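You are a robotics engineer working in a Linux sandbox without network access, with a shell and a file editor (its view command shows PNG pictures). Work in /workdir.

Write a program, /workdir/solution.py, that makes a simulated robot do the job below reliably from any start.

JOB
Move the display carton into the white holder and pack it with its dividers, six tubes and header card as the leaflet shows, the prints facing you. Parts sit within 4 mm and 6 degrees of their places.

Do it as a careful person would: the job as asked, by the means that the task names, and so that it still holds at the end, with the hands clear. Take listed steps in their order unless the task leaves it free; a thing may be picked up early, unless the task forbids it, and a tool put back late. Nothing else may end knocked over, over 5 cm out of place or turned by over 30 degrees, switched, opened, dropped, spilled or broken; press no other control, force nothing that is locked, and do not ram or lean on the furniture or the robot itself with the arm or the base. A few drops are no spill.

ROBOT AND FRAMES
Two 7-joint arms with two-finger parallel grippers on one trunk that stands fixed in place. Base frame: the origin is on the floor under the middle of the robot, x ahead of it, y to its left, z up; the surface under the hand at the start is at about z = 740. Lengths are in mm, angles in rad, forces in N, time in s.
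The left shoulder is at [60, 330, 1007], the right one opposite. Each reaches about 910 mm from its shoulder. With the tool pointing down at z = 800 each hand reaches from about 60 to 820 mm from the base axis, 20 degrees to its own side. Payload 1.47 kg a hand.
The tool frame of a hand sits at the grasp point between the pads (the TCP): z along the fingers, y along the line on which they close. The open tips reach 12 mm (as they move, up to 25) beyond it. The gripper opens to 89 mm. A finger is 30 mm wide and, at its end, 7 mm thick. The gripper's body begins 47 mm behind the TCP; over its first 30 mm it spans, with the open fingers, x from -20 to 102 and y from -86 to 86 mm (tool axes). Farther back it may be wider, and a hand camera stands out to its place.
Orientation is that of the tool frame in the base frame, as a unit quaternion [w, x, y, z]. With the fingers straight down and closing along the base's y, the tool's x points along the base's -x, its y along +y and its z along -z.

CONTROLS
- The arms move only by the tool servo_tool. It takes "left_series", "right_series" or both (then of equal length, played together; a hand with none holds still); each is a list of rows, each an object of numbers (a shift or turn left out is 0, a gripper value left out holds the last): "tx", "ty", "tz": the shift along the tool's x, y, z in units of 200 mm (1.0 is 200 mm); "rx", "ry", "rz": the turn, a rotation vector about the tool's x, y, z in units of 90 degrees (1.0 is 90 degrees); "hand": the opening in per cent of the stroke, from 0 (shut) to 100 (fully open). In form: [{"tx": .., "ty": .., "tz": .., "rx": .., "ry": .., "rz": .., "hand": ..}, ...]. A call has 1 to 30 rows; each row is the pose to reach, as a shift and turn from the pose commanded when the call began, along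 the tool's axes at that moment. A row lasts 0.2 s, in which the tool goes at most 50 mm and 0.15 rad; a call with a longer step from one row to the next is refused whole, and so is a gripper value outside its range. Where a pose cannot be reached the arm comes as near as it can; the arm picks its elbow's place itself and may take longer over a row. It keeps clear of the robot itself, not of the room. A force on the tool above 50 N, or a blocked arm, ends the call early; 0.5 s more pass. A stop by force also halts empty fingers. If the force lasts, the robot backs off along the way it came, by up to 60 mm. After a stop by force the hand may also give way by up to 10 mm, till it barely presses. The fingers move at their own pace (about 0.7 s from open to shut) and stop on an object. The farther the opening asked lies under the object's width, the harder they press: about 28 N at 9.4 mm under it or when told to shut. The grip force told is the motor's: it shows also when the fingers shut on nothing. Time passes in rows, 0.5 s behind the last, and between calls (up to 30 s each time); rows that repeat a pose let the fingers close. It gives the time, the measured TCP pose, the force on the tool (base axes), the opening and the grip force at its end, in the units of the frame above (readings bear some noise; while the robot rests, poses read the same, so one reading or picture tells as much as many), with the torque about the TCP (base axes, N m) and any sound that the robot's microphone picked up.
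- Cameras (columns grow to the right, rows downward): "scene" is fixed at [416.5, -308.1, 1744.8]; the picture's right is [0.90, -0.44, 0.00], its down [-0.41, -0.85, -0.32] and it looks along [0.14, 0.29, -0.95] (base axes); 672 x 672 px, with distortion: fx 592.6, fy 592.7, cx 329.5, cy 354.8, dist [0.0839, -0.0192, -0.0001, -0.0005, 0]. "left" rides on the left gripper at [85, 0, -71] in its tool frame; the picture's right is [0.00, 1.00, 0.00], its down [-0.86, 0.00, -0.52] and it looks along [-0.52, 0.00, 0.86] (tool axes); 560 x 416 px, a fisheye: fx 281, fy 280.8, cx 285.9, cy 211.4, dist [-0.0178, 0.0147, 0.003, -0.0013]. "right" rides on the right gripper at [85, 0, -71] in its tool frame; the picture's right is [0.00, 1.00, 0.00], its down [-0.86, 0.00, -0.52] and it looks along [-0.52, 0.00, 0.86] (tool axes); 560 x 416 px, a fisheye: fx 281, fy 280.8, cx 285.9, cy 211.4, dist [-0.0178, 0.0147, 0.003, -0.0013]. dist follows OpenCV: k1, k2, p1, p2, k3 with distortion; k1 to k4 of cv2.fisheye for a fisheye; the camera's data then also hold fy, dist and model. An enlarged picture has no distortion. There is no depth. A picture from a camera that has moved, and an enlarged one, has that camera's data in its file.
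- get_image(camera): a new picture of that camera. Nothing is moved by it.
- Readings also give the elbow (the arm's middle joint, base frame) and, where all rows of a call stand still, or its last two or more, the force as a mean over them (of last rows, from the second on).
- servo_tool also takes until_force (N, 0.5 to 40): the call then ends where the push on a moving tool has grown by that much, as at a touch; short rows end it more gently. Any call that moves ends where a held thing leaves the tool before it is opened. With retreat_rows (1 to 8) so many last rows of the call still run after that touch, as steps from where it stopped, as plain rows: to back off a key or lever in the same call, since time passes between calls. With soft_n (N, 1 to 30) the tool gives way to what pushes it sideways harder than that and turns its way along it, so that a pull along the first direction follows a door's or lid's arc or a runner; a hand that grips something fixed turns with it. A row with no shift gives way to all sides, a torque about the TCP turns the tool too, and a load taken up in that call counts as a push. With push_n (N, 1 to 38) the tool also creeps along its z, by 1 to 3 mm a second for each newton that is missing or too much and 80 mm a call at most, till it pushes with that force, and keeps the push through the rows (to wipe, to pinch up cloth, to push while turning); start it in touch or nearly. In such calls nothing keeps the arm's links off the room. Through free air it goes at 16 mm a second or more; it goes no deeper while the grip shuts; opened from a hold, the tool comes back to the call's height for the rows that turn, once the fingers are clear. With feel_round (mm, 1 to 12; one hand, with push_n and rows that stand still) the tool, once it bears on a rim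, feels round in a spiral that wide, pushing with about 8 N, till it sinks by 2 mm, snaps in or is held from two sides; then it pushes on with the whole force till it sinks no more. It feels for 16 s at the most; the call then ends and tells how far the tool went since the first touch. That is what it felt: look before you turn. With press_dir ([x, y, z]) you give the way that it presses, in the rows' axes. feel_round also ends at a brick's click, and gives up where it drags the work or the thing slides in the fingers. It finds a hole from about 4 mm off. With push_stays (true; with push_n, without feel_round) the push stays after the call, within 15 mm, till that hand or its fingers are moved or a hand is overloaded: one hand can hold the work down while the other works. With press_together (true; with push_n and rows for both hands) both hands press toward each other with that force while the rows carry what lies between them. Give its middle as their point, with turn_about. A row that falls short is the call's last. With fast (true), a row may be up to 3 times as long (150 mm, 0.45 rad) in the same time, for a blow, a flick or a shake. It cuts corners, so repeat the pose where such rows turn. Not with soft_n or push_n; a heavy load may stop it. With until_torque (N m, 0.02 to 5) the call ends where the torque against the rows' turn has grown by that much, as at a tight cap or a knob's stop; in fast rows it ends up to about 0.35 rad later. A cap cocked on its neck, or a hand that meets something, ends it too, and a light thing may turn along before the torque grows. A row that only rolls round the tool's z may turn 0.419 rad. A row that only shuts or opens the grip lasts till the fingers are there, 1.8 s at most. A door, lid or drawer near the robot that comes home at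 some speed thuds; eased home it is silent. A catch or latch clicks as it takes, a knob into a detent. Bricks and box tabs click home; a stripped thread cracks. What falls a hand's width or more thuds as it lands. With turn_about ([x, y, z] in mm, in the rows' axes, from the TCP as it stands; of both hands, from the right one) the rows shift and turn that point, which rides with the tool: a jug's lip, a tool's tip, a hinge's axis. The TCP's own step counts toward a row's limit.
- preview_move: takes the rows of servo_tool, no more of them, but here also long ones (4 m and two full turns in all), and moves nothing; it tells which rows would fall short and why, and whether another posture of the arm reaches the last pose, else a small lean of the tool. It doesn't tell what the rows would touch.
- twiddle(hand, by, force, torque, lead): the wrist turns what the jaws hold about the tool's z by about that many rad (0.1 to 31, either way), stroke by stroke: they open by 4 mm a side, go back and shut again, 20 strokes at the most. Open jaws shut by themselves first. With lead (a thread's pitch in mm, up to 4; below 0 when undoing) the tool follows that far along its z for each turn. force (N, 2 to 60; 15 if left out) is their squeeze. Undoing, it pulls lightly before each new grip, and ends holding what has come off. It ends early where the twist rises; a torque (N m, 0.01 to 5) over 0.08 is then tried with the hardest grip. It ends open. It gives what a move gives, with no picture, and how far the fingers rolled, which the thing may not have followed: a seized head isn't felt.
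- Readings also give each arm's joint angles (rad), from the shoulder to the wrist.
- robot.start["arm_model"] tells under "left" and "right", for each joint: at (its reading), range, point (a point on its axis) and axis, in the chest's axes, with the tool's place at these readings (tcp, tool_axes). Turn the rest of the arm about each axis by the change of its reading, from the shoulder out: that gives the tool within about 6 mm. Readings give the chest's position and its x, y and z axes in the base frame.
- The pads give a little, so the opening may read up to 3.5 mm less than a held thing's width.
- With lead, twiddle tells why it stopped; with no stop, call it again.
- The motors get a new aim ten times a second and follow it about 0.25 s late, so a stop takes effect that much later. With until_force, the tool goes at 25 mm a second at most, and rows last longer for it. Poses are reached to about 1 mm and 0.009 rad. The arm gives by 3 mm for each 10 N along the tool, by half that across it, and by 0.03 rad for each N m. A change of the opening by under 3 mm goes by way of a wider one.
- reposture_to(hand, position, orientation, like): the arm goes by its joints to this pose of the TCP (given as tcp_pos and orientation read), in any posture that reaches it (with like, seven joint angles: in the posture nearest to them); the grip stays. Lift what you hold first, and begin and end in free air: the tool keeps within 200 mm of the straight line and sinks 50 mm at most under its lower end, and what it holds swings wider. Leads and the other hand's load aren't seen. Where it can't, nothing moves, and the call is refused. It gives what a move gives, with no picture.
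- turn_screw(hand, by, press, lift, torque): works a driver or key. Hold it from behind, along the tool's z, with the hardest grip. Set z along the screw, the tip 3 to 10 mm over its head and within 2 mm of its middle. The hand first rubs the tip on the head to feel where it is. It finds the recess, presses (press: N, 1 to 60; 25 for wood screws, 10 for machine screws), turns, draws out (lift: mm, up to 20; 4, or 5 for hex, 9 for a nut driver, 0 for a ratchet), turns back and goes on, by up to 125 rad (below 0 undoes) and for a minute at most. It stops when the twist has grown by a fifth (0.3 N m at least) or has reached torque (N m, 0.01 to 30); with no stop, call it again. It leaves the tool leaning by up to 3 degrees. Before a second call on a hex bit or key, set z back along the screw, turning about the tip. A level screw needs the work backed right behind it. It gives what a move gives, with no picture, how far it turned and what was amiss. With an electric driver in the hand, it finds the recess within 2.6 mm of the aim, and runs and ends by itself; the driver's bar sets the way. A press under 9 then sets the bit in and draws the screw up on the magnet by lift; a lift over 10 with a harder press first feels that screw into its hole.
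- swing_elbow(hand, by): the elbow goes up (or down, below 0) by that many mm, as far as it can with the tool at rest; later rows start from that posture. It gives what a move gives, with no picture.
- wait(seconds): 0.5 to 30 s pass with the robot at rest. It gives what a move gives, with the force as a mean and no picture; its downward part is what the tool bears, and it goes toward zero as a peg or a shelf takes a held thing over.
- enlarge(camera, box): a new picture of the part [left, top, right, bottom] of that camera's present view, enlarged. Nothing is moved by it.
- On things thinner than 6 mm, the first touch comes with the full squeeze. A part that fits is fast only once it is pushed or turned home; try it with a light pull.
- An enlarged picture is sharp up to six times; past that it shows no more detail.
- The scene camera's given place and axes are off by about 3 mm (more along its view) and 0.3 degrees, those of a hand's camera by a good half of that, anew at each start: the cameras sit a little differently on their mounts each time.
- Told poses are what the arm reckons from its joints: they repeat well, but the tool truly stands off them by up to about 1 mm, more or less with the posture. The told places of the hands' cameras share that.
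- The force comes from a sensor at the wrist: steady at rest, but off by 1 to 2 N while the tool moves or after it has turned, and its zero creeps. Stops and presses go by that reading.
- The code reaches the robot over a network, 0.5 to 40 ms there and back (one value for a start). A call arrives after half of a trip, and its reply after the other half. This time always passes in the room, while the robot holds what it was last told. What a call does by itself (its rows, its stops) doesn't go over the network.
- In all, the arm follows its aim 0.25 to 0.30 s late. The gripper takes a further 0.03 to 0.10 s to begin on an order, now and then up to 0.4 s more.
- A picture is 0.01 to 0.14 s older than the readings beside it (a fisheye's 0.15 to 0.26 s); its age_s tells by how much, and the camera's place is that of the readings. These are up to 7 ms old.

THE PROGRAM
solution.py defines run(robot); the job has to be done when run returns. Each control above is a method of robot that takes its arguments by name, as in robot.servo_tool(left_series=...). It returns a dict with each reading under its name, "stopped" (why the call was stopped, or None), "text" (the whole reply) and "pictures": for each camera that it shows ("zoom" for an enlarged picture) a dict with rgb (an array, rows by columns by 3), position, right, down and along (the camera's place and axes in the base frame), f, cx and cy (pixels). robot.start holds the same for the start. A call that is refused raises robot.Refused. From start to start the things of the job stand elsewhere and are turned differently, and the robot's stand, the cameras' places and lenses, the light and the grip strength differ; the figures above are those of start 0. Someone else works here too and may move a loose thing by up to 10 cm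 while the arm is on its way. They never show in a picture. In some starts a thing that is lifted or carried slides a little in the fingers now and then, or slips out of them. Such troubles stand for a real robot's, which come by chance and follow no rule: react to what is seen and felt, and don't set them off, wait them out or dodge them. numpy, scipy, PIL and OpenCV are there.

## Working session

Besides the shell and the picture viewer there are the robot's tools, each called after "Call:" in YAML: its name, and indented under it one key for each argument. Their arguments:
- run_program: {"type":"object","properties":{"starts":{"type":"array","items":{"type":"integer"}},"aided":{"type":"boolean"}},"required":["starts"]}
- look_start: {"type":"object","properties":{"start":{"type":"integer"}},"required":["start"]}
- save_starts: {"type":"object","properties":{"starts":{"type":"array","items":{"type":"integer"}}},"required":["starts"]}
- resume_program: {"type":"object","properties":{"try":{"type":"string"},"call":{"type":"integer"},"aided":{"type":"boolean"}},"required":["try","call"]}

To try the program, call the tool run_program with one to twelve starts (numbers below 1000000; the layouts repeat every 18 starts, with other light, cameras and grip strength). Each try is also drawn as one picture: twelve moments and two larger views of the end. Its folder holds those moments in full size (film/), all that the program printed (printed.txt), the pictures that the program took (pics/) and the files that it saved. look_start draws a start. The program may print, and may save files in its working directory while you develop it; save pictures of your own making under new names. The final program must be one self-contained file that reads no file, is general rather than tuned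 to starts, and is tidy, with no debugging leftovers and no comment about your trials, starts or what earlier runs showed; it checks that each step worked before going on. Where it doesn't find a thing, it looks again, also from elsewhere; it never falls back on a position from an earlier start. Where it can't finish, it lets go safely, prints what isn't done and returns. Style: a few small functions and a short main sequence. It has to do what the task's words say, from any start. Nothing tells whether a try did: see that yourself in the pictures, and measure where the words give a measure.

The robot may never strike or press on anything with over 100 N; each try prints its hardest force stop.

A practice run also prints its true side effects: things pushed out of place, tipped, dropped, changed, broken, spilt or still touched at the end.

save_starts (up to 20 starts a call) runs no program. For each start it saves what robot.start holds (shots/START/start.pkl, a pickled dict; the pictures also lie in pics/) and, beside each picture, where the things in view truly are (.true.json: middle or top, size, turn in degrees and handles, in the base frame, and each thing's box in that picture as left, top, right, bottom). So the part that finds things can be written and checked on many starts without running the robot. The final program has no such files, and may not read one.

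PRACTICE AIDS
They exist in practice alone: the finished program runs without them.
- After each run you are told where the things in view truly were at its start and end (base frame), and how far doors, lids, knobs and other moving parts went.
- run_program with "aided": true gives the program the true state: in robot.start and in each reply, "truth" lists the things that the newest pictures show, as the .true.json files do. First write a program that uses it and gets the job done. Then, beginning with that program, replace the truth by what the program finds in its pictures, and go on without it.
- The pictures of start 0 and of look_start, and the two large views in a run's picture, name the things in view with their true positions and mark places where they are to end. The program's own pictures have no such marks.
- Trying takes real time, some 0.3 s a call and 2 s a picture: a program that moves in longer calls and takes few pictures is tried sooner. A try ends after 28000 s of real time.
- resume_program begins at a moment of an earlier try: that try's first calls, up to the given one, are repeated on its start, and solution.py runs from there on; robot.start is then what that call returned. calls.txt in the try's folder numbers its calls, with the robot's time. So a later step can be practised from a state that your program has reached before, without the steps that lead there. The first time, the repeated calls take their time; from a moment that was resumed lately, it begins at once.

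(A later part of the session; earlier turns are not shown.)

Call:
run_program:
  starts: [216,217,218,219,221,222,230,231]
  aided: true

```text
start 216: the program ran to its end; ended at 365 s after 184 calls; force stops 0; side effects: none; picture: runs/022_start216/film.png
truly, at the start (base frame, mm): display carton middle [458.0, 72.0, 773.0], turned -53.0 degrees; long divider middle [700.0, 120.0, 770.0], turned -90.0 degrees; short divider middle [648.0, 166.0, 770.0], turned -90.0 degrees; short divider middle [648.0, 74.0, 770.0], turned -90.0 degrees; display tube middle [544.0, -122.0, 805.0], turned 43.0 degrees; display tube middle [472.0, -298.0, 799.0], turned 12.0 degrees; display tube middle [704.0, -107.0, 799.0], turned 40.0 degrees; display tube middle [741.0, -241.0, 799.0], turned -49.0 degrees; display tube middle [444.0, -76.0, 799.0], turned 179.0 degrees; display tube middle [561.0, -318.0, 767.0], turned 1.0 degrees; header card middle [753.0, 120.0, 831.0], turned -90.0 degrees
truly, at the end (base frame, mm): display carton middle [608.0, -150.0, 779.0], turned -90.0 degrees; long divider middle [606.0, -150.0, 773.0], turned -90.0 degrees; short divider middle [648.0, 166.0, 770.0], turned -90.0 degrees; short divider middle [648.0, 74.0, 770.0], turned -90.0 degrees; display tube middle [327.0, -189.0, 799.0], turned 91.0 degrees; display tube middle [472.0, -298.0, 799.0], turned 12.0 degrees; display tube middle [704.0, -107.0, 799.0], turned 40.0 degrees; display tube middle [741.0, -241.0, 799.0], turned -49.0 degrees; display tube middle [444.0, -76.0, 799.0], turned 179.0 degrees; display tube middle [561.0, -318.0, 767.0], turned 1.0 degrees; header card middle [753.0, 120.0, 831.0], turned -90.0 degrees
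long divider: practice drop
long divider: no way to get at the long divider
Not done: short divider, short divider, cream tube, green tube, pink tube, cream tube, green tube, pink tube, header card

start 217: the program ran to its end; ended at 516 s after 248 calls; force stops 0; side effects: none; picture: runs/022_start217/film.png
truly, at the start (base frame, mm): display carton middle [467.0, 220.0, 773.0], turned 148.0 degrees; long divider middle [700.0, 170.0, 770.0], turned -90.0 degrees; short divider middle [648.0, 216.0, 770.0], turned -90.0 degrees; short divider middle [648.0, 124.0, 770.0], turned -90.0 degrees; display tube middle [530.0, -376.0, 799.0], turned -143.0 degrees; display tube middle [641.0, -92.0, 805.0], turned 85.0 degrees; display tube middle [397.0, -98.0, 799.0], turned 12.0 degrees; display tube middle [708.0, -165.0, 750.0], turned 4.0 degrees; display tube middle [774.0, -281.0, 799.0], turned 82.0 degrees; display tube middle [412.0, -379.0, 799.0], turned 35.0 degrees; header card middle [753.0, 170.0, 831.0], turned -90.0 degrees
truly, at the end (base frame, mm): display carton middle [608.0, -100.0, 779.0], turned -90.0 degrees; long divider middle [607.0, -101.0, 773.0], turned 90.0 degrees; short divider middle [648.0, 216.0, 770.0], turned -90.0 degrees; short divider middle [648.0, 124.0, 770.0], turned -90.0 degrees; display tube middle [530.0, -376.0, 799.0], turned -143.0 degrees; display tube middle [361.0, 53.0, 799.0], turned 89.0 degrees; display tube middle [397.0, -98.0, 799.0], turned 12.0 degrees; display tube middle [708.0, -165.0, 750.0], turned 4.0 degrees; display tube middle [774.0, -281.0, 799.0], turned 82.0 degrees; display tube middle [412.0, -379.0, 799.0], turned 35.0 degrees; header card middle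 [752.0, 170.0, 831.0], turned -90.0 degrees
carton: the cream tube does not go in
long divider: practice drop
Not done: short divider, short divider, cream tube, green tube, pink tube, cream tube, green tube, pink tube, header card

start 218: the program ran to its end; ended at 429 s after 229 calls; force stops 0; side effects: none; picture: runs/022_start218/film.png
truly, at the start (base frame, mm): display carton middle [455.0, 196.0, 773.0], turned -163.0 degrees; long divider middle [700.0, 120.0, 770.0], turned -90.0 degrees; short divider middle [648.0, 166.0, 770.0], turned -90.0 degrees; short divider middle [648.0, 74.0, 770.0], turned -90.0 degrees; display tube middle [480.0, -121.0, 799.0], turned 68.0 degrees; display tube middle [529.0, -450.0, 799.0], turned -151.0 degrees; display tube middle [477.0, -238.0, 799.0], turned -146.0 degrees; display tube middle [730.0, -233.0, 799.0], turned -161.0 degrees; display tube middle [580.0, -259.0, 805.0], turned 3.0 degrees; display tube middle [740.0, -86.0, 799.0], turned 49.0 degrees; header card middle [753.0, 120.0, 831.0], turned -90.0 degrees
truly, at the end (base frame, mm): display carton middle [608.0, -150.0, 779.0], turned -90.0 degrees; long divider middle [606.0, -150.0, 773.0], turned 90.0 degrees; short divider middle [648.0, 166.0, 770.0], turned -90.0 degrees; short divider middle [648.0, 74.0, 770.0], turned -90.0 degrees; display tube middle [480.0, -121.0, 799.0], turned 68.0 degrees; display tube middle [529.0, -450.0, 799.0], turned -151.0 degrees; display tube middle [477.0, -238.0, 799.0], turned -146.0 degrees; display tube middle [730.0, -233.0, 799.0], turned -161.0 degrees; display tube middle [327.0, -70.0, 799.0], turned 90.0 degrees; display tube middle [740.0, -86.0, 799.0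], turned 49.0 degrees; header card middle [753.0, 120.0, 831.0], turned -90.0 degrees
carton: practice drop
long divider: practice drop
Not done: short divider, short divider, cream tube, green tube, pink tube, cream tube, green tube, pink tube, header card

start 219: the program ran to its end; ended at 328 s after 169 calls; force stops 0; side effects: none; picture: runs/022_start219/film.png
truly, at the start (base frame, mm): display carton middle [456.0, 107.0, 773.0], turned 53.0 degrees; long divider middle [700.0, 170.0, 770.0], turned -90.0 degrees; short divider middle [648.0, 216.0, 770.0], turned -90.0 degrees; short divider middle [648.0, 124.0, 770.0], turned -90.0 degrees; display tube middle [339.0, -211.0, 799.0], turned -67.0 degrees; display tube middle [452.0, -181.0, 799.0], turned 93.0 degrees; display tube middle [515.0, -269.0, 799.0], turned 164.0 degrees; display tube middle [482.0, -335.0, 799.0], turned -26.0 degrees; display tube middle [505.0, -429.0, 799.0], turned 22.0 degrees; display tube middle [728.0, -181.0, 799.0], turned 148.0 degrees; header card middle [753.0, 170.0, 831.0], turned -90.0 degrees
truly, at the end (base frame, mm): display carton middle [607.0, -99.0, 779.0], turned -90.0 degrees; long divider middle [606.0, -100.0, 773.0], turned 90.0 degrees; short divider middle [648.0, 216.0, 770.0], turned -90.0 degrees; short divider middle [648.0, 124.0, 770.0], turned -90.0 degrees; display tube middle [339.0, -211.0, 799.0], turned -67.0 degrees; display tube middle [452.0, -181.0, 799.0], turned 93.0 degrees; display tube middle [515.0, -269.0, 799.0], turned 164.0 degrees; display tube middle [482.0, -335.0, 799.0], turned -26.0 degrees; display tube middle [505.0, -429.0, 799.0], turned 22.0 degrees; display tube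 middle [728.0, -181.0, 799.0], turned 148.0 degrees; header card middle [753.0, 170.0, 831.0], turned -90.0 degrees
long divider: practice drop
Not done: short divider, short divider, cream tube, green tube, pink tube, cream tube, green tube, pink tube, header card

start 221: the program ran to its end; ended at 609 s after 328 calls; force stops 0; side effects: none; picture: runs/022_start221/film.png
truly, at the start (base frame, mm): display carton middle [355.0, 184.0, 773.0], turned 65.0 degrees; long divider middle [700.0, 320.0, 770.0], turned -90.0 degrees; short divider middle [648.0, 366.0, 770.0], turned -90.0 degrees; short divider middle [648.0, 274.0, 770.0], turned -90.0 degrees; display tube middle [454.0, -36.0, 799.0], turned -23.0 degrees; display tube middle [668.0, -333.0, 805.0], turned 25.0 degrees; display tube middle [674.0, 76.0, 805.0], turned 95.0 degrees; display tube middle [470.0, -145.0, 799.0], turned 34.0 degrees; display tube middle [470.0, 46.0, 799.0], turned -60.0 degrees; display tube middle [726.0, -54.0, 799.0], turned 180.0 degrees; header card middle [753.0, 320.0, 831.0], turned -90.0 degrees
truly, at the end (base frame, mm): display carton middle [608.0, 51.0, 779.0], turned -90.0 degrees; long divider middle [606.0, 51.0, 773.0], turned -90.0 degrees; short divider middle [648.0, 366.0, 770.0], turned -90.0 degrees; short divider middle [648.0, 274.0, 770.0], turned -90.0 degrees; display tube middle [454.0, -36.0, 799.0], turned -23.0 degrees; display tube middle [668.0, -333.0, 805.0], turned 25.0 degrees; display tube middle [469.0, 411.0, 799.0], turned -180.0 degrees; display tube middle [470.0, -145.0, 799.0], turned 34.0 degrees; display tube middle [470.0, 46.0, 799.0], turned -60.0 degrees; display tube middle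 [726.0, -54.0, 799.0], turned 180.0 degrees; header card middle [753.0, 320.0, 831.0], turned -90.0 degrees
carton: practice drop
carton: no clear way
carton: no clear way
carton: no clear way
carton: no clear way
long divider: practice drop
Not done: short divider, short divider, cream tube, green tube, pink tube, cream tube, green tube, pink tube, header card

start 222: the program ran to its end; ended at 419 s after 221 calls; force stops 0; side effects: none; picture: runs/022_start222/film.png
truly, at the start (base frame, mm): display carton middle [444.0, 307.0, 773.0], turned 152.0 degrees; long divider middle [700.0, 270.0, 770.0], turned -90.0 degrees; short divider middle [648.0, 316.0, 770.0], turned -90.0 degrees; short divider middle [648.0, 224.0, 770.0], turned -90.0 degrees; display tube middle [443.0, 9.0, 799.0], turned -140.0 degrees; display tube middle [485.0, -293.0, 799.0], turned -111.0 degrees; display tube middle [539.0, 33.0, 805.0], turned -178.0 degrees; display tube middle [755.0, -247.0, 799.0], turned -126.0 degrees; display tube middle [744.0, -63.0, 749.0], turned -94.0 degrees; display tube middle [459.0, -71.0, 799.0], turned 59.0 degrees; header card middle [753.0, 270.0, 831.0], turned -90.0 degrees
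truly, at the end (base frame, mm): display carton middle [608.0, 0.0, 779.0], turned -90.0 degrees; long divider middle [606.0, 0.0, 773.0], turned 90.0 degrees; short divider middle [648.0, 316.0, 770.0], turned -90.0 degrees; short divider middle [648.0, 224.0, 770.0], turned -90.0 degrees; display tube middle [453.0, 7.0, 799.0], turned -175.0 degrees; display tube middle [485.0, -293.0, 799.0], turned -111.0 degrees; display tube middle [326.0, 121.0, 799.0], turned 135.0 degrees; display tube middle [755.0, -247.0, 799.0], turned -126.0 degrees; display tube middle [744.0, -63.0, 749.0], turned -94.0 degrees; display tube middle [459.0, -71.0, 799.0], turned 59.0 degrees; header card middle [754.0, 270.0, 831.0], turned -90.0 degrees
carton: practice drop
long divider: practice drop
Not done: short divider, short divider, cream tube, green tube, pink tube, cream tube, green tube, pink tube, header card

start 230: the program ran to its end; ended at 499 s after 264 calls; force stops 0; side effects: none; picture: runs/022_start230/film.png
truly, at the start (base frame, mm): display carton middle [503.0, 342.0, 773.0], turned 66.0 degrees; long divider middle [750.0, 270.0, 770.0], turned -90.0 degrees; short divider middle [698.0, 316.0, 770.0], turned -90.0 degrees; short divider middle [698.0, 224.0, 770.0], turned -90.0 degrees; display tube middle [634.0, -200.0, 805.0], turned -124.0 degrees; display tube middle [818.0, 3.0, 799.0], turned -51.0 degrees; display tube middle [672.0, -169.0, 767.0], turned -163.0 degrees; display tube middle [776.0, -377.0, 799.0], turned -5.0 degrees; display tube middle [730.0, -105.0, 805.0], turned -8.0 degrees; display tube middle [501.0, -15.0, 799.0], turned 59.0 degrees; header card middle [803.0, 270.0, 831.0], turned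 -90.0 degrees
truly, at the end (base frame, mm): display carton middle [657.0, 0.0, 779.0], turned -90.0 degrees; long divider middle [655.0, 0.0, 773.0], turned -90.0 degrees; short divider middle [698.0, 316.0, 770.0], turned -90.0 degrees; short divider middle [698.0, 224.0, 770.0], turned -90.0 degrees; display tube middle [634.0, -200.0, 805.0], turned -124.0 degrees; display tube middle [818.0, 3.0, 799.0], turned -51.0 degrees; display tube middle [672.0, -169.0, 767.0], turned -163.0 degrees; display tube middle [776.0, -377.0, 799.0], turned -5.0 degrees; display tube middle [447.0, -198.0, 799.0], turned 90.0 degrees; display tube middle [501.0, -15.0, 799.0], turned 59.0 degrees; header card middle [803.0, 270.0, 831.0], turned -90.0 degrees
carton: practice drop
carton: stopped (left hand): the held thing left the tool; the commanded pose is now the measured one
long divider: practice drop
Not done: short divider, short divider, cream tube, green tube, pink tube, cream tube, green tube, pink tube, header card

start 231: the program ran to its end; ended at 858 s after 373 calls; force stops 0; side effects: none; picture: runs/022_start231/film.png
truly, at the start (base frame, mm): display carton middle [534.0, 382.0, 773.0], turned -147.0 degrees; long divider middle [750.0, 270.0, 770.0], turned -90.0 degrees; short divider middle [698.0, 316.0, 770.0], turned -90.0 degrees; short divider middle [698.0, 224.0, 770.0], turned -90.0 degrees; display tube middle [598.0, 194.0, 749.0], turned -172.0 degrees; display tube middle [780.0, -11.0, 799.0], turned 12.0 degrees; display tube middle [545.0, -89.0, 799.0], turned 32.0 degrees; display tube middle [657.0, -101.0, 768.0], turned -151.0 degrees; display tube middle [663.0, -470.0, 749.0], turned 4.0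 degrees; display tube middle [500.0, -293.0, 799.0], turned -73.0 degrees; header card middle [803.0, 270.0, 831.0], turned -90.0 degrees
truly, at the end (base frame, mm): display carton middle [658.0, 1.0, 779.0], turned -90.0 degrees; long divider middle [397.0, -166.0, 764.0], turned 89.0 degrees; short divider middle [696.0, 316.0, 770.0], turned -90.0 degrees; short divider middle [696.0, 224.0, 770.0], turned -90.0 degrees; display tube middle [598.0, 194.0, 749.0], turned -172.0 degrees; display tube middle [780.0, -11.0, 799.0], turned 12.0 degrees; display tube middle [545.0, -89.0, 799.0], turned 32.0 degrees; display tube middle [412.0, 2.0, 799.0], turned -45.0 degrees; display tube middle [663.0, -470.0, 749.0], turned 4.0 degrees; display tube middle [500.0, -293.0, 799.0], turned -73.0 degrees; header card middle [803.0, 270.0, 831.0], turned -90.0 degrees
long divider: practice drop
long divider: the long divider is not steady in the hand
long divider: no way to get at the long divider
long divider: no way to get at the long divider
long divider: the fingers missed the long divider
long divider: no way to get at the long divider
long divider: no way to get at the long divider
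Not done: long divider, short divider, short divider, cream tube, green tube, pink tube, cream tube, green tube, pink tube, header card
```

```bash
cd /workdir/dev; for s in 216 217 218 219 221 222 230; do echo "=== $s"; grep -E "FORCED|MISHAP|PLAN|see#.*(long|carton).*moved (9..|[0-9]{4}|[4-8][0-9][0-9])\." ../runs/022_start$s/dbg.txt | awk '/MISHAP/{f=1} f' | sed 's/  */ /g' | cut -c1-210 | head -20; done
```

```text
=== 216
[96 199s] MISHAP practice drop
[122 224s] see#39 long divider ok [0.38, 1.09, 0.93, 0.94, 1.06, 1.11, 1.39, 1.4, 1.37, 1.36] [645.2 -20.5 788.7] y-2.7 t152.6 moved 991.8/152.7 ERR[ -2.8 -41.1 -0.6] y0.3 t125.6
[122 224s] MISHAP no way to get at the long divider
[144 274s] see#40 long divider ok [0.4, 1.1, 0.95, 0.97, 1.12, 1.2, 1.47, 1.43, 1.34, 1.35] [666.8 -28.5 746.2] y-2.5 t27.4 moved 991.8/27.6 ERR[ -3.2 -48.2 -0.5] y0.5 t0.4
[144 274s] PLAN 1->1 R long divider c63 w3 [666.8 -28.5 746.2] y-2.5 t27.4 lean 27/0 cpu 3
=== 217
[60 157s] MISHAP the cream tube does not go in
[79 199s] MISHAP the cream tube does not go in
[101 227s] see#40 carton ok [1.67, 1.42, 1.66, 1.47] [466.7 220.3 740. ] y-122.3 t0.0 moved 902.2/122.3 ERR[-0.3 0.3 -0. ] y-0.3 t0.0
[101 227s] PLAN 0->0 R carton c17 w10 [466.7 220.3 740. ] y-122.3 t0.0 lean 0/0 cpu 1
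[115 268s] MISHAP out of reach
[128 290s] PLAN 1->1 L long divider c131 w3 [700.8 171.4 745.5] y-0.1 t0.4 lean 9/0 cpu 1
[149 324s] FORCED DROP long divider 0
[151 327s] MISHAP practice drop
[177 353s] see#46 long divider ok [0.85, 1.17, 0.0, 0.0, 1.63, 1.52, 1.74, 1.56, 1.18, 1.22] [704.4 173.7 761. ] y-1.6 t89.0 moved 1018.4/89.1 ERR[0.5 1.3 0.4] y0.4 t-1.0
[177 353s] PLAN 1->None L long divider c435 w0 [704.4 173.7 761. ] y-1.6 t89.0 -> [704.4 243.7 761. ] y-1.6 t89.0 lean 1/1 cpu 22
[194 412s] PLAN 1->1 L+ long divider c304 w48 [707. 232.7 761.1] y-0.9 t89.1 lean 15/0 cpu 4
[206 438s] PLAN 1->1 L+ long divider c322 w48 [703.6 230.8 765.2] y-0.7 t112.3 lean 27/0 cpu 3
=== 218
[67 149s] MISHAP practice drop
[86 169s] see#36 carton ok [1.6, 1.41, 1.6, 1.4] [529.5 52.4 740. ] y-37.6 t0.0 moved 911.4/37.6 ERR[ 0.5 0.4 -0. ] y0.4 t0.0
[86 169s] PLAN 0->0 R carton c8 w10 [529.5 52.4 740. ] y-37.6 t0.0 lean 12/12 cpu 1
[115 225s] PLAN 1->1 L long divider c140 w3 [699.9 121. 745.8] y-0.6 t0.2 lean 13/10 cpu 1
[133 255s] FORCED DROP long divider 0
[135 257s] MISHAP practice drop
[161 282s] see#41 long divider ok [0.93, 1.12, 0.0, 0.0, 1.3, 1.44, 1.6, 1.45, 1.16, 1.17] [704.2 119.8 760.2] y0.4 t91.8 moved 1009.0/91.8 ERR[ 1.2 -0.3 -1.5] y0.4 t1.8
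[161 282s] PLAN 1->None L long divider c442 w0 [704.2 119.8 760.2] y0.4 t91.8 -> [704.2 189.8 760.2] y0.4 t91.8 lean 2/2 cpu 19
[178 339s] PLAN 1->1 L+ long divider c324 w48 [701.2 178.2 764.2] y-0.1 t110.6 lean 26/0 cpu 2
=== 219
[37 104s] MISHAP out of reach
[50 124s] PLAN 1->1 L long divider c129 w3 [700.7 170.7 745.9] y0.4 t0.2 lean 9/0 cpu 1
[71 154s] FORCED DROP long divider 0
[73 156s] MISHAP practice drop
[99 181s] see#36 long divider ok [0.9, 1.16, 0.0, 0.0, 1.43, 1.73] [702.9 176.2 765.4] y-179.8 t111.1 moved 1015.4/179.8 ERR[0.5 1.1 0.8] y0.2 t-0.9
[99 181s] PLAN 1->None L long divider c455 w0 [702.9 176.2 765.4] y-179.8 t111.1 -> [702.9 246.2 765.4] y-179.8 t111.1 lean 1/1 cpu 12
[116 239s] PLAN 1->1 L+ long divider c317 w48 [701.6 235.8 764.8] y179.3 t111.1 lean 26/0 cpu 4
=== 221
[66 153s] MISHAP practice drop
[84 171s] see#36 carton ok [1.45, 1.7, 1.42, 1.71] [252. 182.6 740. ] y168.8 t0.0 moved 802.8/168.8 ERR[0. 0.6 0. ] y-0.2 t0.0
[84 171s] PLAN 0->0 R carton c22 w10 [252. 182.6 740. ] y168.8 t0.0 lean 12/12 cpu 0
[85 185s] MISHAP no clear way
[102 204s] see#37 carton ok [1.45, 1.73, 1.46, 1.73] [252.1 182.9 740. ] y168.8 t0.0 moved 802.9/168.8 ERR[0.1 0.9 0. ] y-0.2 t0.0
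[102 204s] PLAN 0->0 R carton c27 w10 [252.1 182.9 740. ] y168.8 t0.0 lean 0/0 cpu 0
[103 217s] MISHAP no clear way
[120 236s] see#38 carton ok [1.47, 1.72, 1.47, 1.73] [252. 182.7 740. ] y168.8 t0.0 moved 802.8/168.8 ERR[-0. 0.7 0. ] y-0.2 t0.0
[120 236s] PLAN 0->0 R carton c28 w10 [252. 182.7 740. ] y168.8 t0.0 lean 12/12 cpu 0
[121 250s] MISHAP no clear way
[138 268s] see#39 carton ok [1.45, 1.73, 1.44, 1.72] [251.9 183.1 740. ] y168.8 t0.0 moved 802.9/168.8 ERR[-0.1 1. -0. ] y-0.2 t0.0
[138 268s] PLAN 0->0 R carton c30 w10 [251.9 183.1 740. ] y168.8 t0.0 lean 12/12 cpu 0
[153 304s] MISHAP no clear way
[187 350s] see#43 carton ok [1.71, 1.4, 1.7, 1.41] [ 327.4 -348.1 740. ] y89.9 t0.0 moved 880.9/89.9 ERR[-0.6 0.9 -0. ] y-0.1 t0.0
[187 350s] PLAN 0->0 R carton c18 w10 [ 327.4 -348.1 740. ] y89.9 t0.0 lean 24/24 cpu 1
[216 411s] PLAN 1->1 L long divider c119 w3 [700.9 320. 746. ] y0.2 t0.0 lean 9/0 cpu 1
[237 444s] FORCED DROP long divider 0
[239 446s] MISHAP practice drop
[264 472s] see#48 long divider ok [1.0, 1.19, 0.0, 0.0, 1.8, 1.64] [704. 316.4 765.1] y179.6 t110.6 moved 1049.5/179.7 ERR[ 0.6 0.6 -0.4] y-0.4 t-1.4
[264 472s] PLAN 1->None L long divider c456 w0 [704. 316.4 765.1] y179.6 t110.6 -> [704. 386.4 765.1] y179.6 t110.6 lean 1/1 cpu 13
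=== 222
[64 147s] MISHAP practice drop
[82 165s] see#36 carton ok [1.38, 1.28, 1.68, 1.42] [471.5 97.5 743.5] y-61.1 t2.4 moved 885.1/61.1 ERR[ 1.1 -0.4 -0.5] y-0.1 t0.4
[82 165s] PLAN 0->0 L carton c7 w10 [471.5 97.5 743.5] y-61.1 t2.4 lean 2/0 cpu 2
[111 226s] PLAN 1->1 L long divider c120 w3 [701.9 270.2 745.8] y0.6 t0.4 lean 9/0 cpu 1
[129 249s] FORCED DROP long divider 0
[131 251s] MISHAP practice drop
[157 277s] see#41 long divider ok [1.02, 1.14, 0.0, 0.0, 1.88, 1.66] [703.5 269.6 764.1] y0.2 t110.0 moved 1035.4/110.0 ERR[ 1.9 0.5 -0.1] y0.2 t-2.0
[157 277s] PLAN 1->None L long divider c452 w0 [703.5 269.6 764.1] y0.2 t110.0 -> [703.5 339.6 764.1] y0.2 t110.0 lean 0/0 cpu 15
[174 336s] PLAN 1->1 L+ long divider c321 w48 [701.5 327.4 764.3] y0.4 t111.3 lean 26/0 cpu 3
=== 230
[69 157s] MISHAP practice drop
[87 176s] see#36 carton ok [1.72, 1.55, 1.72, 1.58] [527.5 312.1 740. ] y137.7 t0.0 moved 960.9/137.7 ERR[-0.5 1.1 -0. ] y-0.3 t0.0
[87 176s] PLAN 0->0 L carton c15 w10 [527.5 312.1 740. ] y137.7 t0.0 lean 12/12 cpu 1
[102 212s] MISHAP stopped (left hand): the held thing left the tool; the commanded pose is now the measured one
[120 231s] see#38 carton ok [1.73, 1.58, 1.73, 1.58] [570.8 266.8 740. ] y118.6 t0.0 moved 971.9/118.6 ERR[-0.2 1.8 0. ] y-0.4 t0.0
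[120 231s] PLAN 0->0 L carton c17 w10 [570.8 266.8 740. ] y118.6 t0.0 lean 12/12 cpu 1
[137 271s] MISHAP it found no way there; nothing moved
[153 298s] PLAN 1->1 L long divider c132 w3 [752.4 269. 745.8] y1.6 t0.2 lean 9/0 cpu 0
[172 325s] FORCED DROP long divider 0
[174 328s] MISHAP practice drop
[200 355s] see#43 long divider ok [0.88, 1.18, 0.0, 0.0, 1.75, 1.58] [752.7 290.8 763.2] y-0.0 t106.6 moved 1074.0/106.6 ERR[1.8 0.8 0.3] y-0.0 t-4.4
[200 355s] PLAN 1->None L long divider c425 w0 [752.7 290.8 763.2] y-0.0 t106.6 -> [752.7 335.8 763.2] y-0.0 t106.6 lean 3/3 cpu 14
[217 412s] PLAN 1->1 L+ long divider c319 w48 [752.1 325.8 763.9] y-0.0 t110.8 lean 25/0 cpu 2
```

```bash
cd /workdir/dev; grep -E "FORCED|MISHAP|PLAN|see#.*long|grasp|PUT|LET|slide" ../runs/022_start231/dbg.txt | awk '/MISHAP/{f=1} f' | sed 's/  */ /g' | cut -c1-220 | head -60; echo; grep -B14 -A6 "does not go in" ../runs/022_start217/dbg.txt | sed 's/  */ /g' | cut -c1-200
```

```text
[112 220s] MISHAP practice drop
[112 220s] LET GO
[138 246s] see#40 long divider ok [0.49, 1.22, 0.89, 0.89, 1.65, 1.6, 1.71, 1.6, 1.34, 1.39] [743.9 224.6 747.6] y-0.4 t64.4 moved 1054.0/64.4 ERR[ 1.3 0.8 -0. ] y-0.4 t0.4
[138 246s] PLAN 1->1 L+ long divider c432 w3 [743.9 224.6 747.6] y-0.4 t64.4 lean 18/0 cpu 4
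[145 285s] see#41 long divider ok [1.75, 1.58] [744.2 225.7 747. ] y0.1 t64.3 moved 1.1/0.5 ERR[ 1.5 1.6 -0.6] y0.1 t0.3
[151 295s] grasp left gap 12.9 extra 0.2 F [0.2, 0.8, 6.6]
[163 313s] see#42 long divider ok [1.22, 1.49] [ 398.6 -169. 819. ] y179.3 t148.8 moved 29.4/179.8 ERR[ -0.3 -12.6 -3.5] y-0.7 t114.8
[175 336s] see#43 long divider ok [1.41, 1.57] [ 398.7 -170.7 927.9] y178.3 t113.2 moved 4.4/179.1 ERR[ 0.3 -0.6 -8.5] y-0.7 t-1.8
[184 354s] see#44 long divider ok [1.47, 1.55] [ 398.1 -160.4 927.9] y179.1 t151.1 moved 11.3/179.5 ERR[ 0.3 2.2 -3.1] y0.1 t125.1
[186 358s] MISHAP the long divider is not steady in the hand
[186 358s] PUT AWAY
[186 358s] LET GO
[187 366s] slide {'step': 5, 'until_force': 4} off [-0.2 0.2 63.7] 0.5 F [0.2 0.2 2.1] gap 3.0
[213 392s] see#45 long divider FAIL [0.27, 1.2, 1.24, 1.22, 1.26, 1.27, 1.01, 1.19, 1.43, 1.49] [704.4 4.2 754.1] y-0.6 t1.5 moved 1031.5/1.6 ERR[306.8 170.3 14.1] y0.4 t1.5
[213 392s] see#46 long divider FAIL [0.27, 1.22, 1.13, 1.15, 1.23, 1.26, 1.29, 1.34, 1.31, 1.3] [643.4 20.5 750.9] y179.3 t89.9 moved 987.1/179.5 ERR[270.4 186.2 -13.1] y0.3 t89.9
[213 392s] see#47 long divider FAIL [0.27, 1.2, 1.22, 1.24, 1.23, 1.22, 1.23, 1.22, 1.32, 1.48] [680.4 -1.7 747.7] y-5.3 t3.5 moved 1011.9/6.4 ERR[284.8 163.7 7.7] y-4.3 t3.5
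[219 428s] see#48 long divider FAIL [0.27, 1.26, 1.38, 1.34, 1.31, 1.28, 1.28, 1.34, 1.31] [675.9 -8.4 750.8] y-0.2 t90.0 moved 976.4/90.0 ERR[254.9 157.7 -13.2] y0.8 t90.0
[219 428s] see#49 long divider FAIL [0.27, 1.19, 1.24, 1.26, 1.29, 1.34, 1.36, 1.4, 1.55] [696.1 9.1 753.5] y-0.9 t0.8 moved 1025.8/1.2 ERR[298.9 175.4 13.5] y0.1 t0.8
[219 428s] see#50 long divider FAIL [0.27, 1.2, 1.35, 1.37, 1.35, 1.4, 1.44, 1.37, 1.29, 1.32] [690.7 5.7 764.6] y-179.7 t118.6 moved 990.0/179.1 ERR[272.6 171.8 -10.9] y1.3 t118.6
[224 462s] see#51 long divider FAIL [0.27, 1.19, 1.24, 1.22, 1.27, 1.24, 1.38, 1.42, 1.33, 1.4] [703.9 4.8 754.3] y-179.6 t0.1 moved 1031.8/179.6 ERR[306.9 170.9 14.3] y1.4 t0.1
[224 462s] see#52 long divider FAIL [0.27, 1.19, 1.18, 1.17, 1.29, 1.34, 1.27, 1.29, 1.43] [696.6 -2.1 749.6] y180.0 t4.4 moved 1024.5/180.0 ERR[301.5 163.9 9.5] y1.0 t4.4
[224 462s] see#53 long divider FAIL [0.27, 1.2, 1.22, 1.19, 1.28, 1.27, 1.28, 1.26, 1.31, 1.32] [659. -7.3 750.9] y178.6 t90.0 moved 997.5/179.0 ERR[286. 158.1 -13.1] y-0.4 t90.0
[224 462s] MISHAP no way to get at the long divider
[224 462s] LET GO
[247 512s] see#54 long divider FAIL [0.26, 1.19, 1.23, 1.31, 1.31, 1.3, 1.28, 1.43, 1.27, 1.31] [675.2 -6.8 750.9] y179.8 t90.0 moved 976.0/179.8 ERR[254.2 159.3 -13.1] y0.8 t90.0
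[247 512s] see#55 long divider FAIL [0.26, 1.19, 1.28, 1.26, 1.3, 1.34, 1.27, 1.27, 1.34, 1.4] [643.1 -5.7 750.9] y-1.2 t90.0 moved 986.6/90.0 ERR[270.1 159.8 -13.1] y-0.2 t90.0
[247 512s] see#56 long divider FAIL [0.26, 1.19, 1.24, 1.21, 1.3, 1.3, 1.39, 1.28, 1.29] [696.1 -5.8 751. ] y-178.7 t3.2 moved 1024.8/178.7 ERR[300.4 159.7 10.9] y2.3 t3.2
[253 549s] see#57 long divider FAIL [0.26, 1.21, 1.28, 1.21, 1.23, 1.23, 1.37, 1.41, 1.46] [695.6 1.9 752.7] y179.7 t1.4 moved 1025.3/179.7 ERR[299.2 167.9 12.7] y0.7 t1.4
[253 549s] see#58 long divider FAIL [0.26, 1.2, 1.21, 1.21, 1.33, 1.29, 1.35, 1.37, 1.22, 1.35] [661.1 6.3 745.1] y173.8 t78.1 moved 966.4/172.5 ERR[240.7 174.5 -13.9] y-5.2 t78.1
[253 549s] see#59 long divider FAIL [0.26, 1.2, 1.25, 1.23, 1.31, 1.27, 1.48, 1.35, 1.34] [695.4 3.8 751.4] y-179.0 t3.6 moved 1024.8/179.0 ERR[299.8 169.4 11.4] y2.0 t3.6
[258 584s] see#60 long divider ok [0.26, 1.17, 0.71, 1.34, 1.43, 1.49, 1.44, 1.52, 1.26, 1.25] [705.1 1.7 758.2] y179.9 t11.7 moved 1031.7/179.9 ERR[303.2 167.7 17.7] y0.9 t11.7
[258 584s] MISHAP no way to get at the long divider
[258 584s] LET GO
[281 633s] see#61 long divider FAIL [0.29, 1.18, 1.18, 1.15, 1.21, 1.23, 1.35, 1.38, 1.23, 1.4] [697.5 10.4 758. ] y177.5 t108.8 moved 991.4/178.5 ERR[277.8 177.4 -13.8] y-1.5 t108.8
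[281 633s] see#62 long divider ok [0.29, 1.19, 1.3, 1.35, 1.18, 1.26, 1.41, 1.3, 1.38] [691.7 -8.5 754.5] y-179.7 t7.6 moved 1025.6/179.7 ERR[297.8 157.3 14.3] y1.3 t7.6
[281 633s] PLAN 1->None L long divider c539 w0 [691.7 -8.5 754.5] y-179.7 t7.6 -> [691.7 36.5 754.5] y-179.7 t7.6 lean 42/42 cpu 14
[288 672s] see#63 long divider ok [1.51] [693.4 -9.6 752.7] y-178.8 t4.4 moved 2.1/3.5 ERR[298.2 156. 12.7] y2.2 t4.4
[293 680s] slide {'step': 4, 'until_force': 3} off [-9.2 -0. 8.8] 0.4 F [0. 0.1 0.1] gap 0
[294 684s] slide {'step': 3, 'push_n': 5} off [ 1.9 -3.2 -0.7] 0.3 F [-3. -3.1 3.8] gap 0
[295 686s] slide {'step': 8} off [ 2.3 0.2 -3.3] 0.4 F [-0.1 0.2 -0.1] gap 0
[298 687s] see#64 long divider ok [1.27, 1.39, 1.52] [693.1 34.9 754. ] y-179.7 t3.8 moved 1.4/1.1 ERR[297.6 200.6 13.9] y1.3 t3.8
[298 687s] PLAN 1->1 L+ long divider c342 w3 [693.1 34.9 754. ] y-179.7 t3.8 lean 29/0 cpu 3
[306 703s] see#65 long divider ok [1.34] [693.7 35.2 753.3] y-179.8 t4.3 moved 1.2/0.7 ERR[298.4 201. 13.2] y1.2 t4.3
[314 714s] MISHAP the fingers missed the long divider
[314 714s] LET GO
[339 738s] see#66 long divider FAIL [0.26, 1.19, 1.34, 1.18, 1.17, 1.43, 1.27, 1.27, 1.31, 1.3, 1.41] [697.5 -8.1 759.6] y-179.0 t0.9 moved 1031.4/179.0 ERR[300.6 157.5 19.6] y2.0 t0.9
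[339 738s] see#67 long divider FAIL [0.26, 1.24, 1.17, 1.21, 1.28, 1.28, 1.26, 1.42, 1.31, 1.31] [692.9 14.8 764. ] y-2.1 t122.5 moved 990.6/122.5 ERR[275.7 181.3 -12.9] y-1.1 t122.5
[339 738s] see#68 long divider FAIL [0.26, 1.18, 1.32, 1.29, 1.29, 1.29, 1.29, 1.23, 1.32, 1.25, 1.22] [672.6 2.3 774.2] y1.8 t133.9 moved 983.7/133.9 ERR[258.3 168.4 -6.4] y2.8 t133.9
[345 775s] see#69 long divider FAIL [0.26, 1.2, 1.25, 1.23, 1.25, 1.28, 1.34, 1.37, 1.3, 1.34] [694.7 7.4 759. ] y-2.2 t5.6 moved 1028.8/6.0 ERR[297.5 175.7 18.9] y-1.2 t5.6
[345 775s] see#70 long divider FAIL [0.26, 1.19, 1.25, 1.21, 1.17, 1.28, 1.34, 1.35, 1.36, 1.35] [639.4 11.1 750.9] y-178.9 t90.0 moved 984.1/179.2 ERR[266.4 177.6 -13.1] y2.1 t90.0
[345 775s] see#71 long divider FAIL [0.26, 1.19, 1.24, 1.24, 1.24, 1.26, 1.34, 1.31, 1.32, 1.35] [643.7 -6. 750.9] y177.9 t90.0 moved 987.0/178.5 ERR[270.7 159.1 -13.1] y-1.1 t90.0
[350 809s] see#72 long divider FAIL [0.26, 1.16, 1.21, 1.18, 1.2, 1.24, 1.31, 1.21, 1.22] [694.7 -6.9 752.1] y-179.0 t8.0 moved 1026.0/178.9 ERR[301.1 158.7 11.9] y2.0 t8.0
[350 809s] see#73 long divider FAIL [0.26, 1.14, 1.21, 1.17, 1.35, 1.43, 1.32, 1.53, 1.41, 1.32] [694.1 19.9 750.9] y-166.1 t90.0 moved 989.2/170.2 ERR[273.8 180.1 -13.1] y14.9 t90.0
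[350 809s] see#74 long divider FAIL [0.26, 1.2, 1.18, 1.23, 1.18, 1.21, 1.29, 1.4, 1.43, 1.34] [695.5 9.1 751.1] y-179.0 t105.7 moved 985.7/177.3 ERR[275.4 175.2 -19.4] y2.0 t105.7
[350 809s] MISHAP no way to get at the long divider
[350 809s] LET GO
[373 858s] see#75 long divider ok [0.25, 1.17, 1.17, 1.2, 1.28, 1.3, 1.51, 1.21, 1.31, 1.41] [698.7 5.4 802.2] y-0.1 t177.5 moved 1027.4/177.5 ERR[300.7 171.6 14.2] y0.9 t177.5
[373 858s] MISHAP no way to get at the long divider
[373 858s] LET GO
[373 858s] LET GO

[22 56s] see#30 green tube ok [1.38, 1.63] [ 714.5 -222.6 753.8] y-86.6 t95.4 moved 1.3/3.1 ERR[ 1.7 0.9 -1.8] y-0.6 t-0.6
[22 56s] see#31 cream tube ok [1.63, 1.64] [ 530.3 -375.7 740. ] y128.1 t0.0 moved 0.8/1.0 ERR[ 0.3 0.3 -0. ] y1.1 t0.0
[22 56s] PLAN 0->None R cream tube c23 w10 [642. -92.2 745.3] y-5.2 t0.0 -> [362. 61.4 741.9] y-0.0 t0.0 lean 0/0 cpu 11
[23 87s] route right [1095, 934]
[28 93s] see#32 cream tube ok [1.48] [641.9 -91.7 745.3] y-3.4 t0.0 moved 0.5/1.8 ERR[ 0.9 0.3 -0.7] y1.6 t0.0
[34 103s] grasp right gap 10.5 extra -0.3 F [0.2, 0.0, 0.1]
[35 105s] route right [933, 988, 986, 931]
[41 112s] see#33 cream tube ok [1.14, 1.15] [363.5 65.7 826.1] y-0.0 t3.2 moved 11.2/3.1 ERR[0.9 7.9 7. ] y-0.0 t3.2
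[45 117s] see#34 cream tube ok [1.16, 1.16] [361.9 63.3 819.2] y0.2 t0.3 moved 2.2/0.2 ERR[0. 9.1 9.2] y0.2 t-2.7
[47 127s] slide {'step': 2.5, 'until_force': 5} off [0.6 0.1 8.9] 0.4 F [-0.1 0.2 -0.1] gap 10.5
[51 131s] see#35 cream tube ok [1.19, 1.19] [361.1 60.5 816.9] y-0.4 t0.2 moved 0.9/0.4 ERR[0.2 8.5 7.9] y0.6 t-1.8
[53 141s] slide {'step': 2.5, 'until_force': 5} off [-0.3 0. 7.8] 0.6 F [ 0. -0.4 0.2] gap 10.5
[57 144s] see#36 cream tube ok [1.22, 1.15] [361.8 61.6 817.9] y0.3 t0.2 moved 0.3/0.2 ERR[1. 8.5 7.9] y0.3 t-2.8
[59 155s] slide {'step': 2.5, 'until_force': 5} off [-0.5 -0.1 8.2] 0.2 F [0.4 0.1 0.7] gap 10.5
[60 157s] MISHAP the cream tube does not go in
[60 157s] PUT AWAY
[60 157s] route right [922, 922]
[64 159s] see#37 cream tube ok [1.13, 1.18] [361. 62. 818.7] y0.2 t0.7 moved 1.8/0.7 ERR[0.4 9.6 9.7] y0.2 t-2.3
[66 170s] slide {'step': 2.5, 'until_force': 5} off [0.1 0.2 9.3] 0.2 F [-0.1 -0.4 0.2] gap 10.5
[70 173s] see#38 cream tube ok [1.15, 1.14] [362. 59.9 817.3] y-0.1 t0.7 moved 0.4/0.6 ERR[0.8 9.6 9.3] y-0.1 t-2.3
[72 183s] slide {'step': 2.5, 'until_force': 5} off [-0.1 -0.2 9. ] 0.2 F [ 0.1 -0.2 0.2] gap 10.5
[76 186s] see#39 cream tube ok [1.11, 1.16] [362.3 63.5 818.6] y0.2 t0.5 moved 1.3/0.3 ERR[-0.2 10.7 10.6] y0.2 t-2.5
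[78 196s] slide {'step': 2.5, 'until_force': 5} off [-0.2 0.5 10.4] 0.3 F [ 0. -0.4 0.4] gap 10.5
[79 199s] MISHAP the cream tube does not go in
[79 199s] LET GO
[80 202s] slide {'step': 5, 'until_force': 4} off [ 0.4 0. 113.3] 0.0 F [ 0. -0.1 0.4] gap 10.5
[82 206s] SURVEY
[82 206s] route right [928, 983, 1004, 1173]
[86 213s] route left [1094, 1173]
[93 218s] route right [1173, 1095]
```

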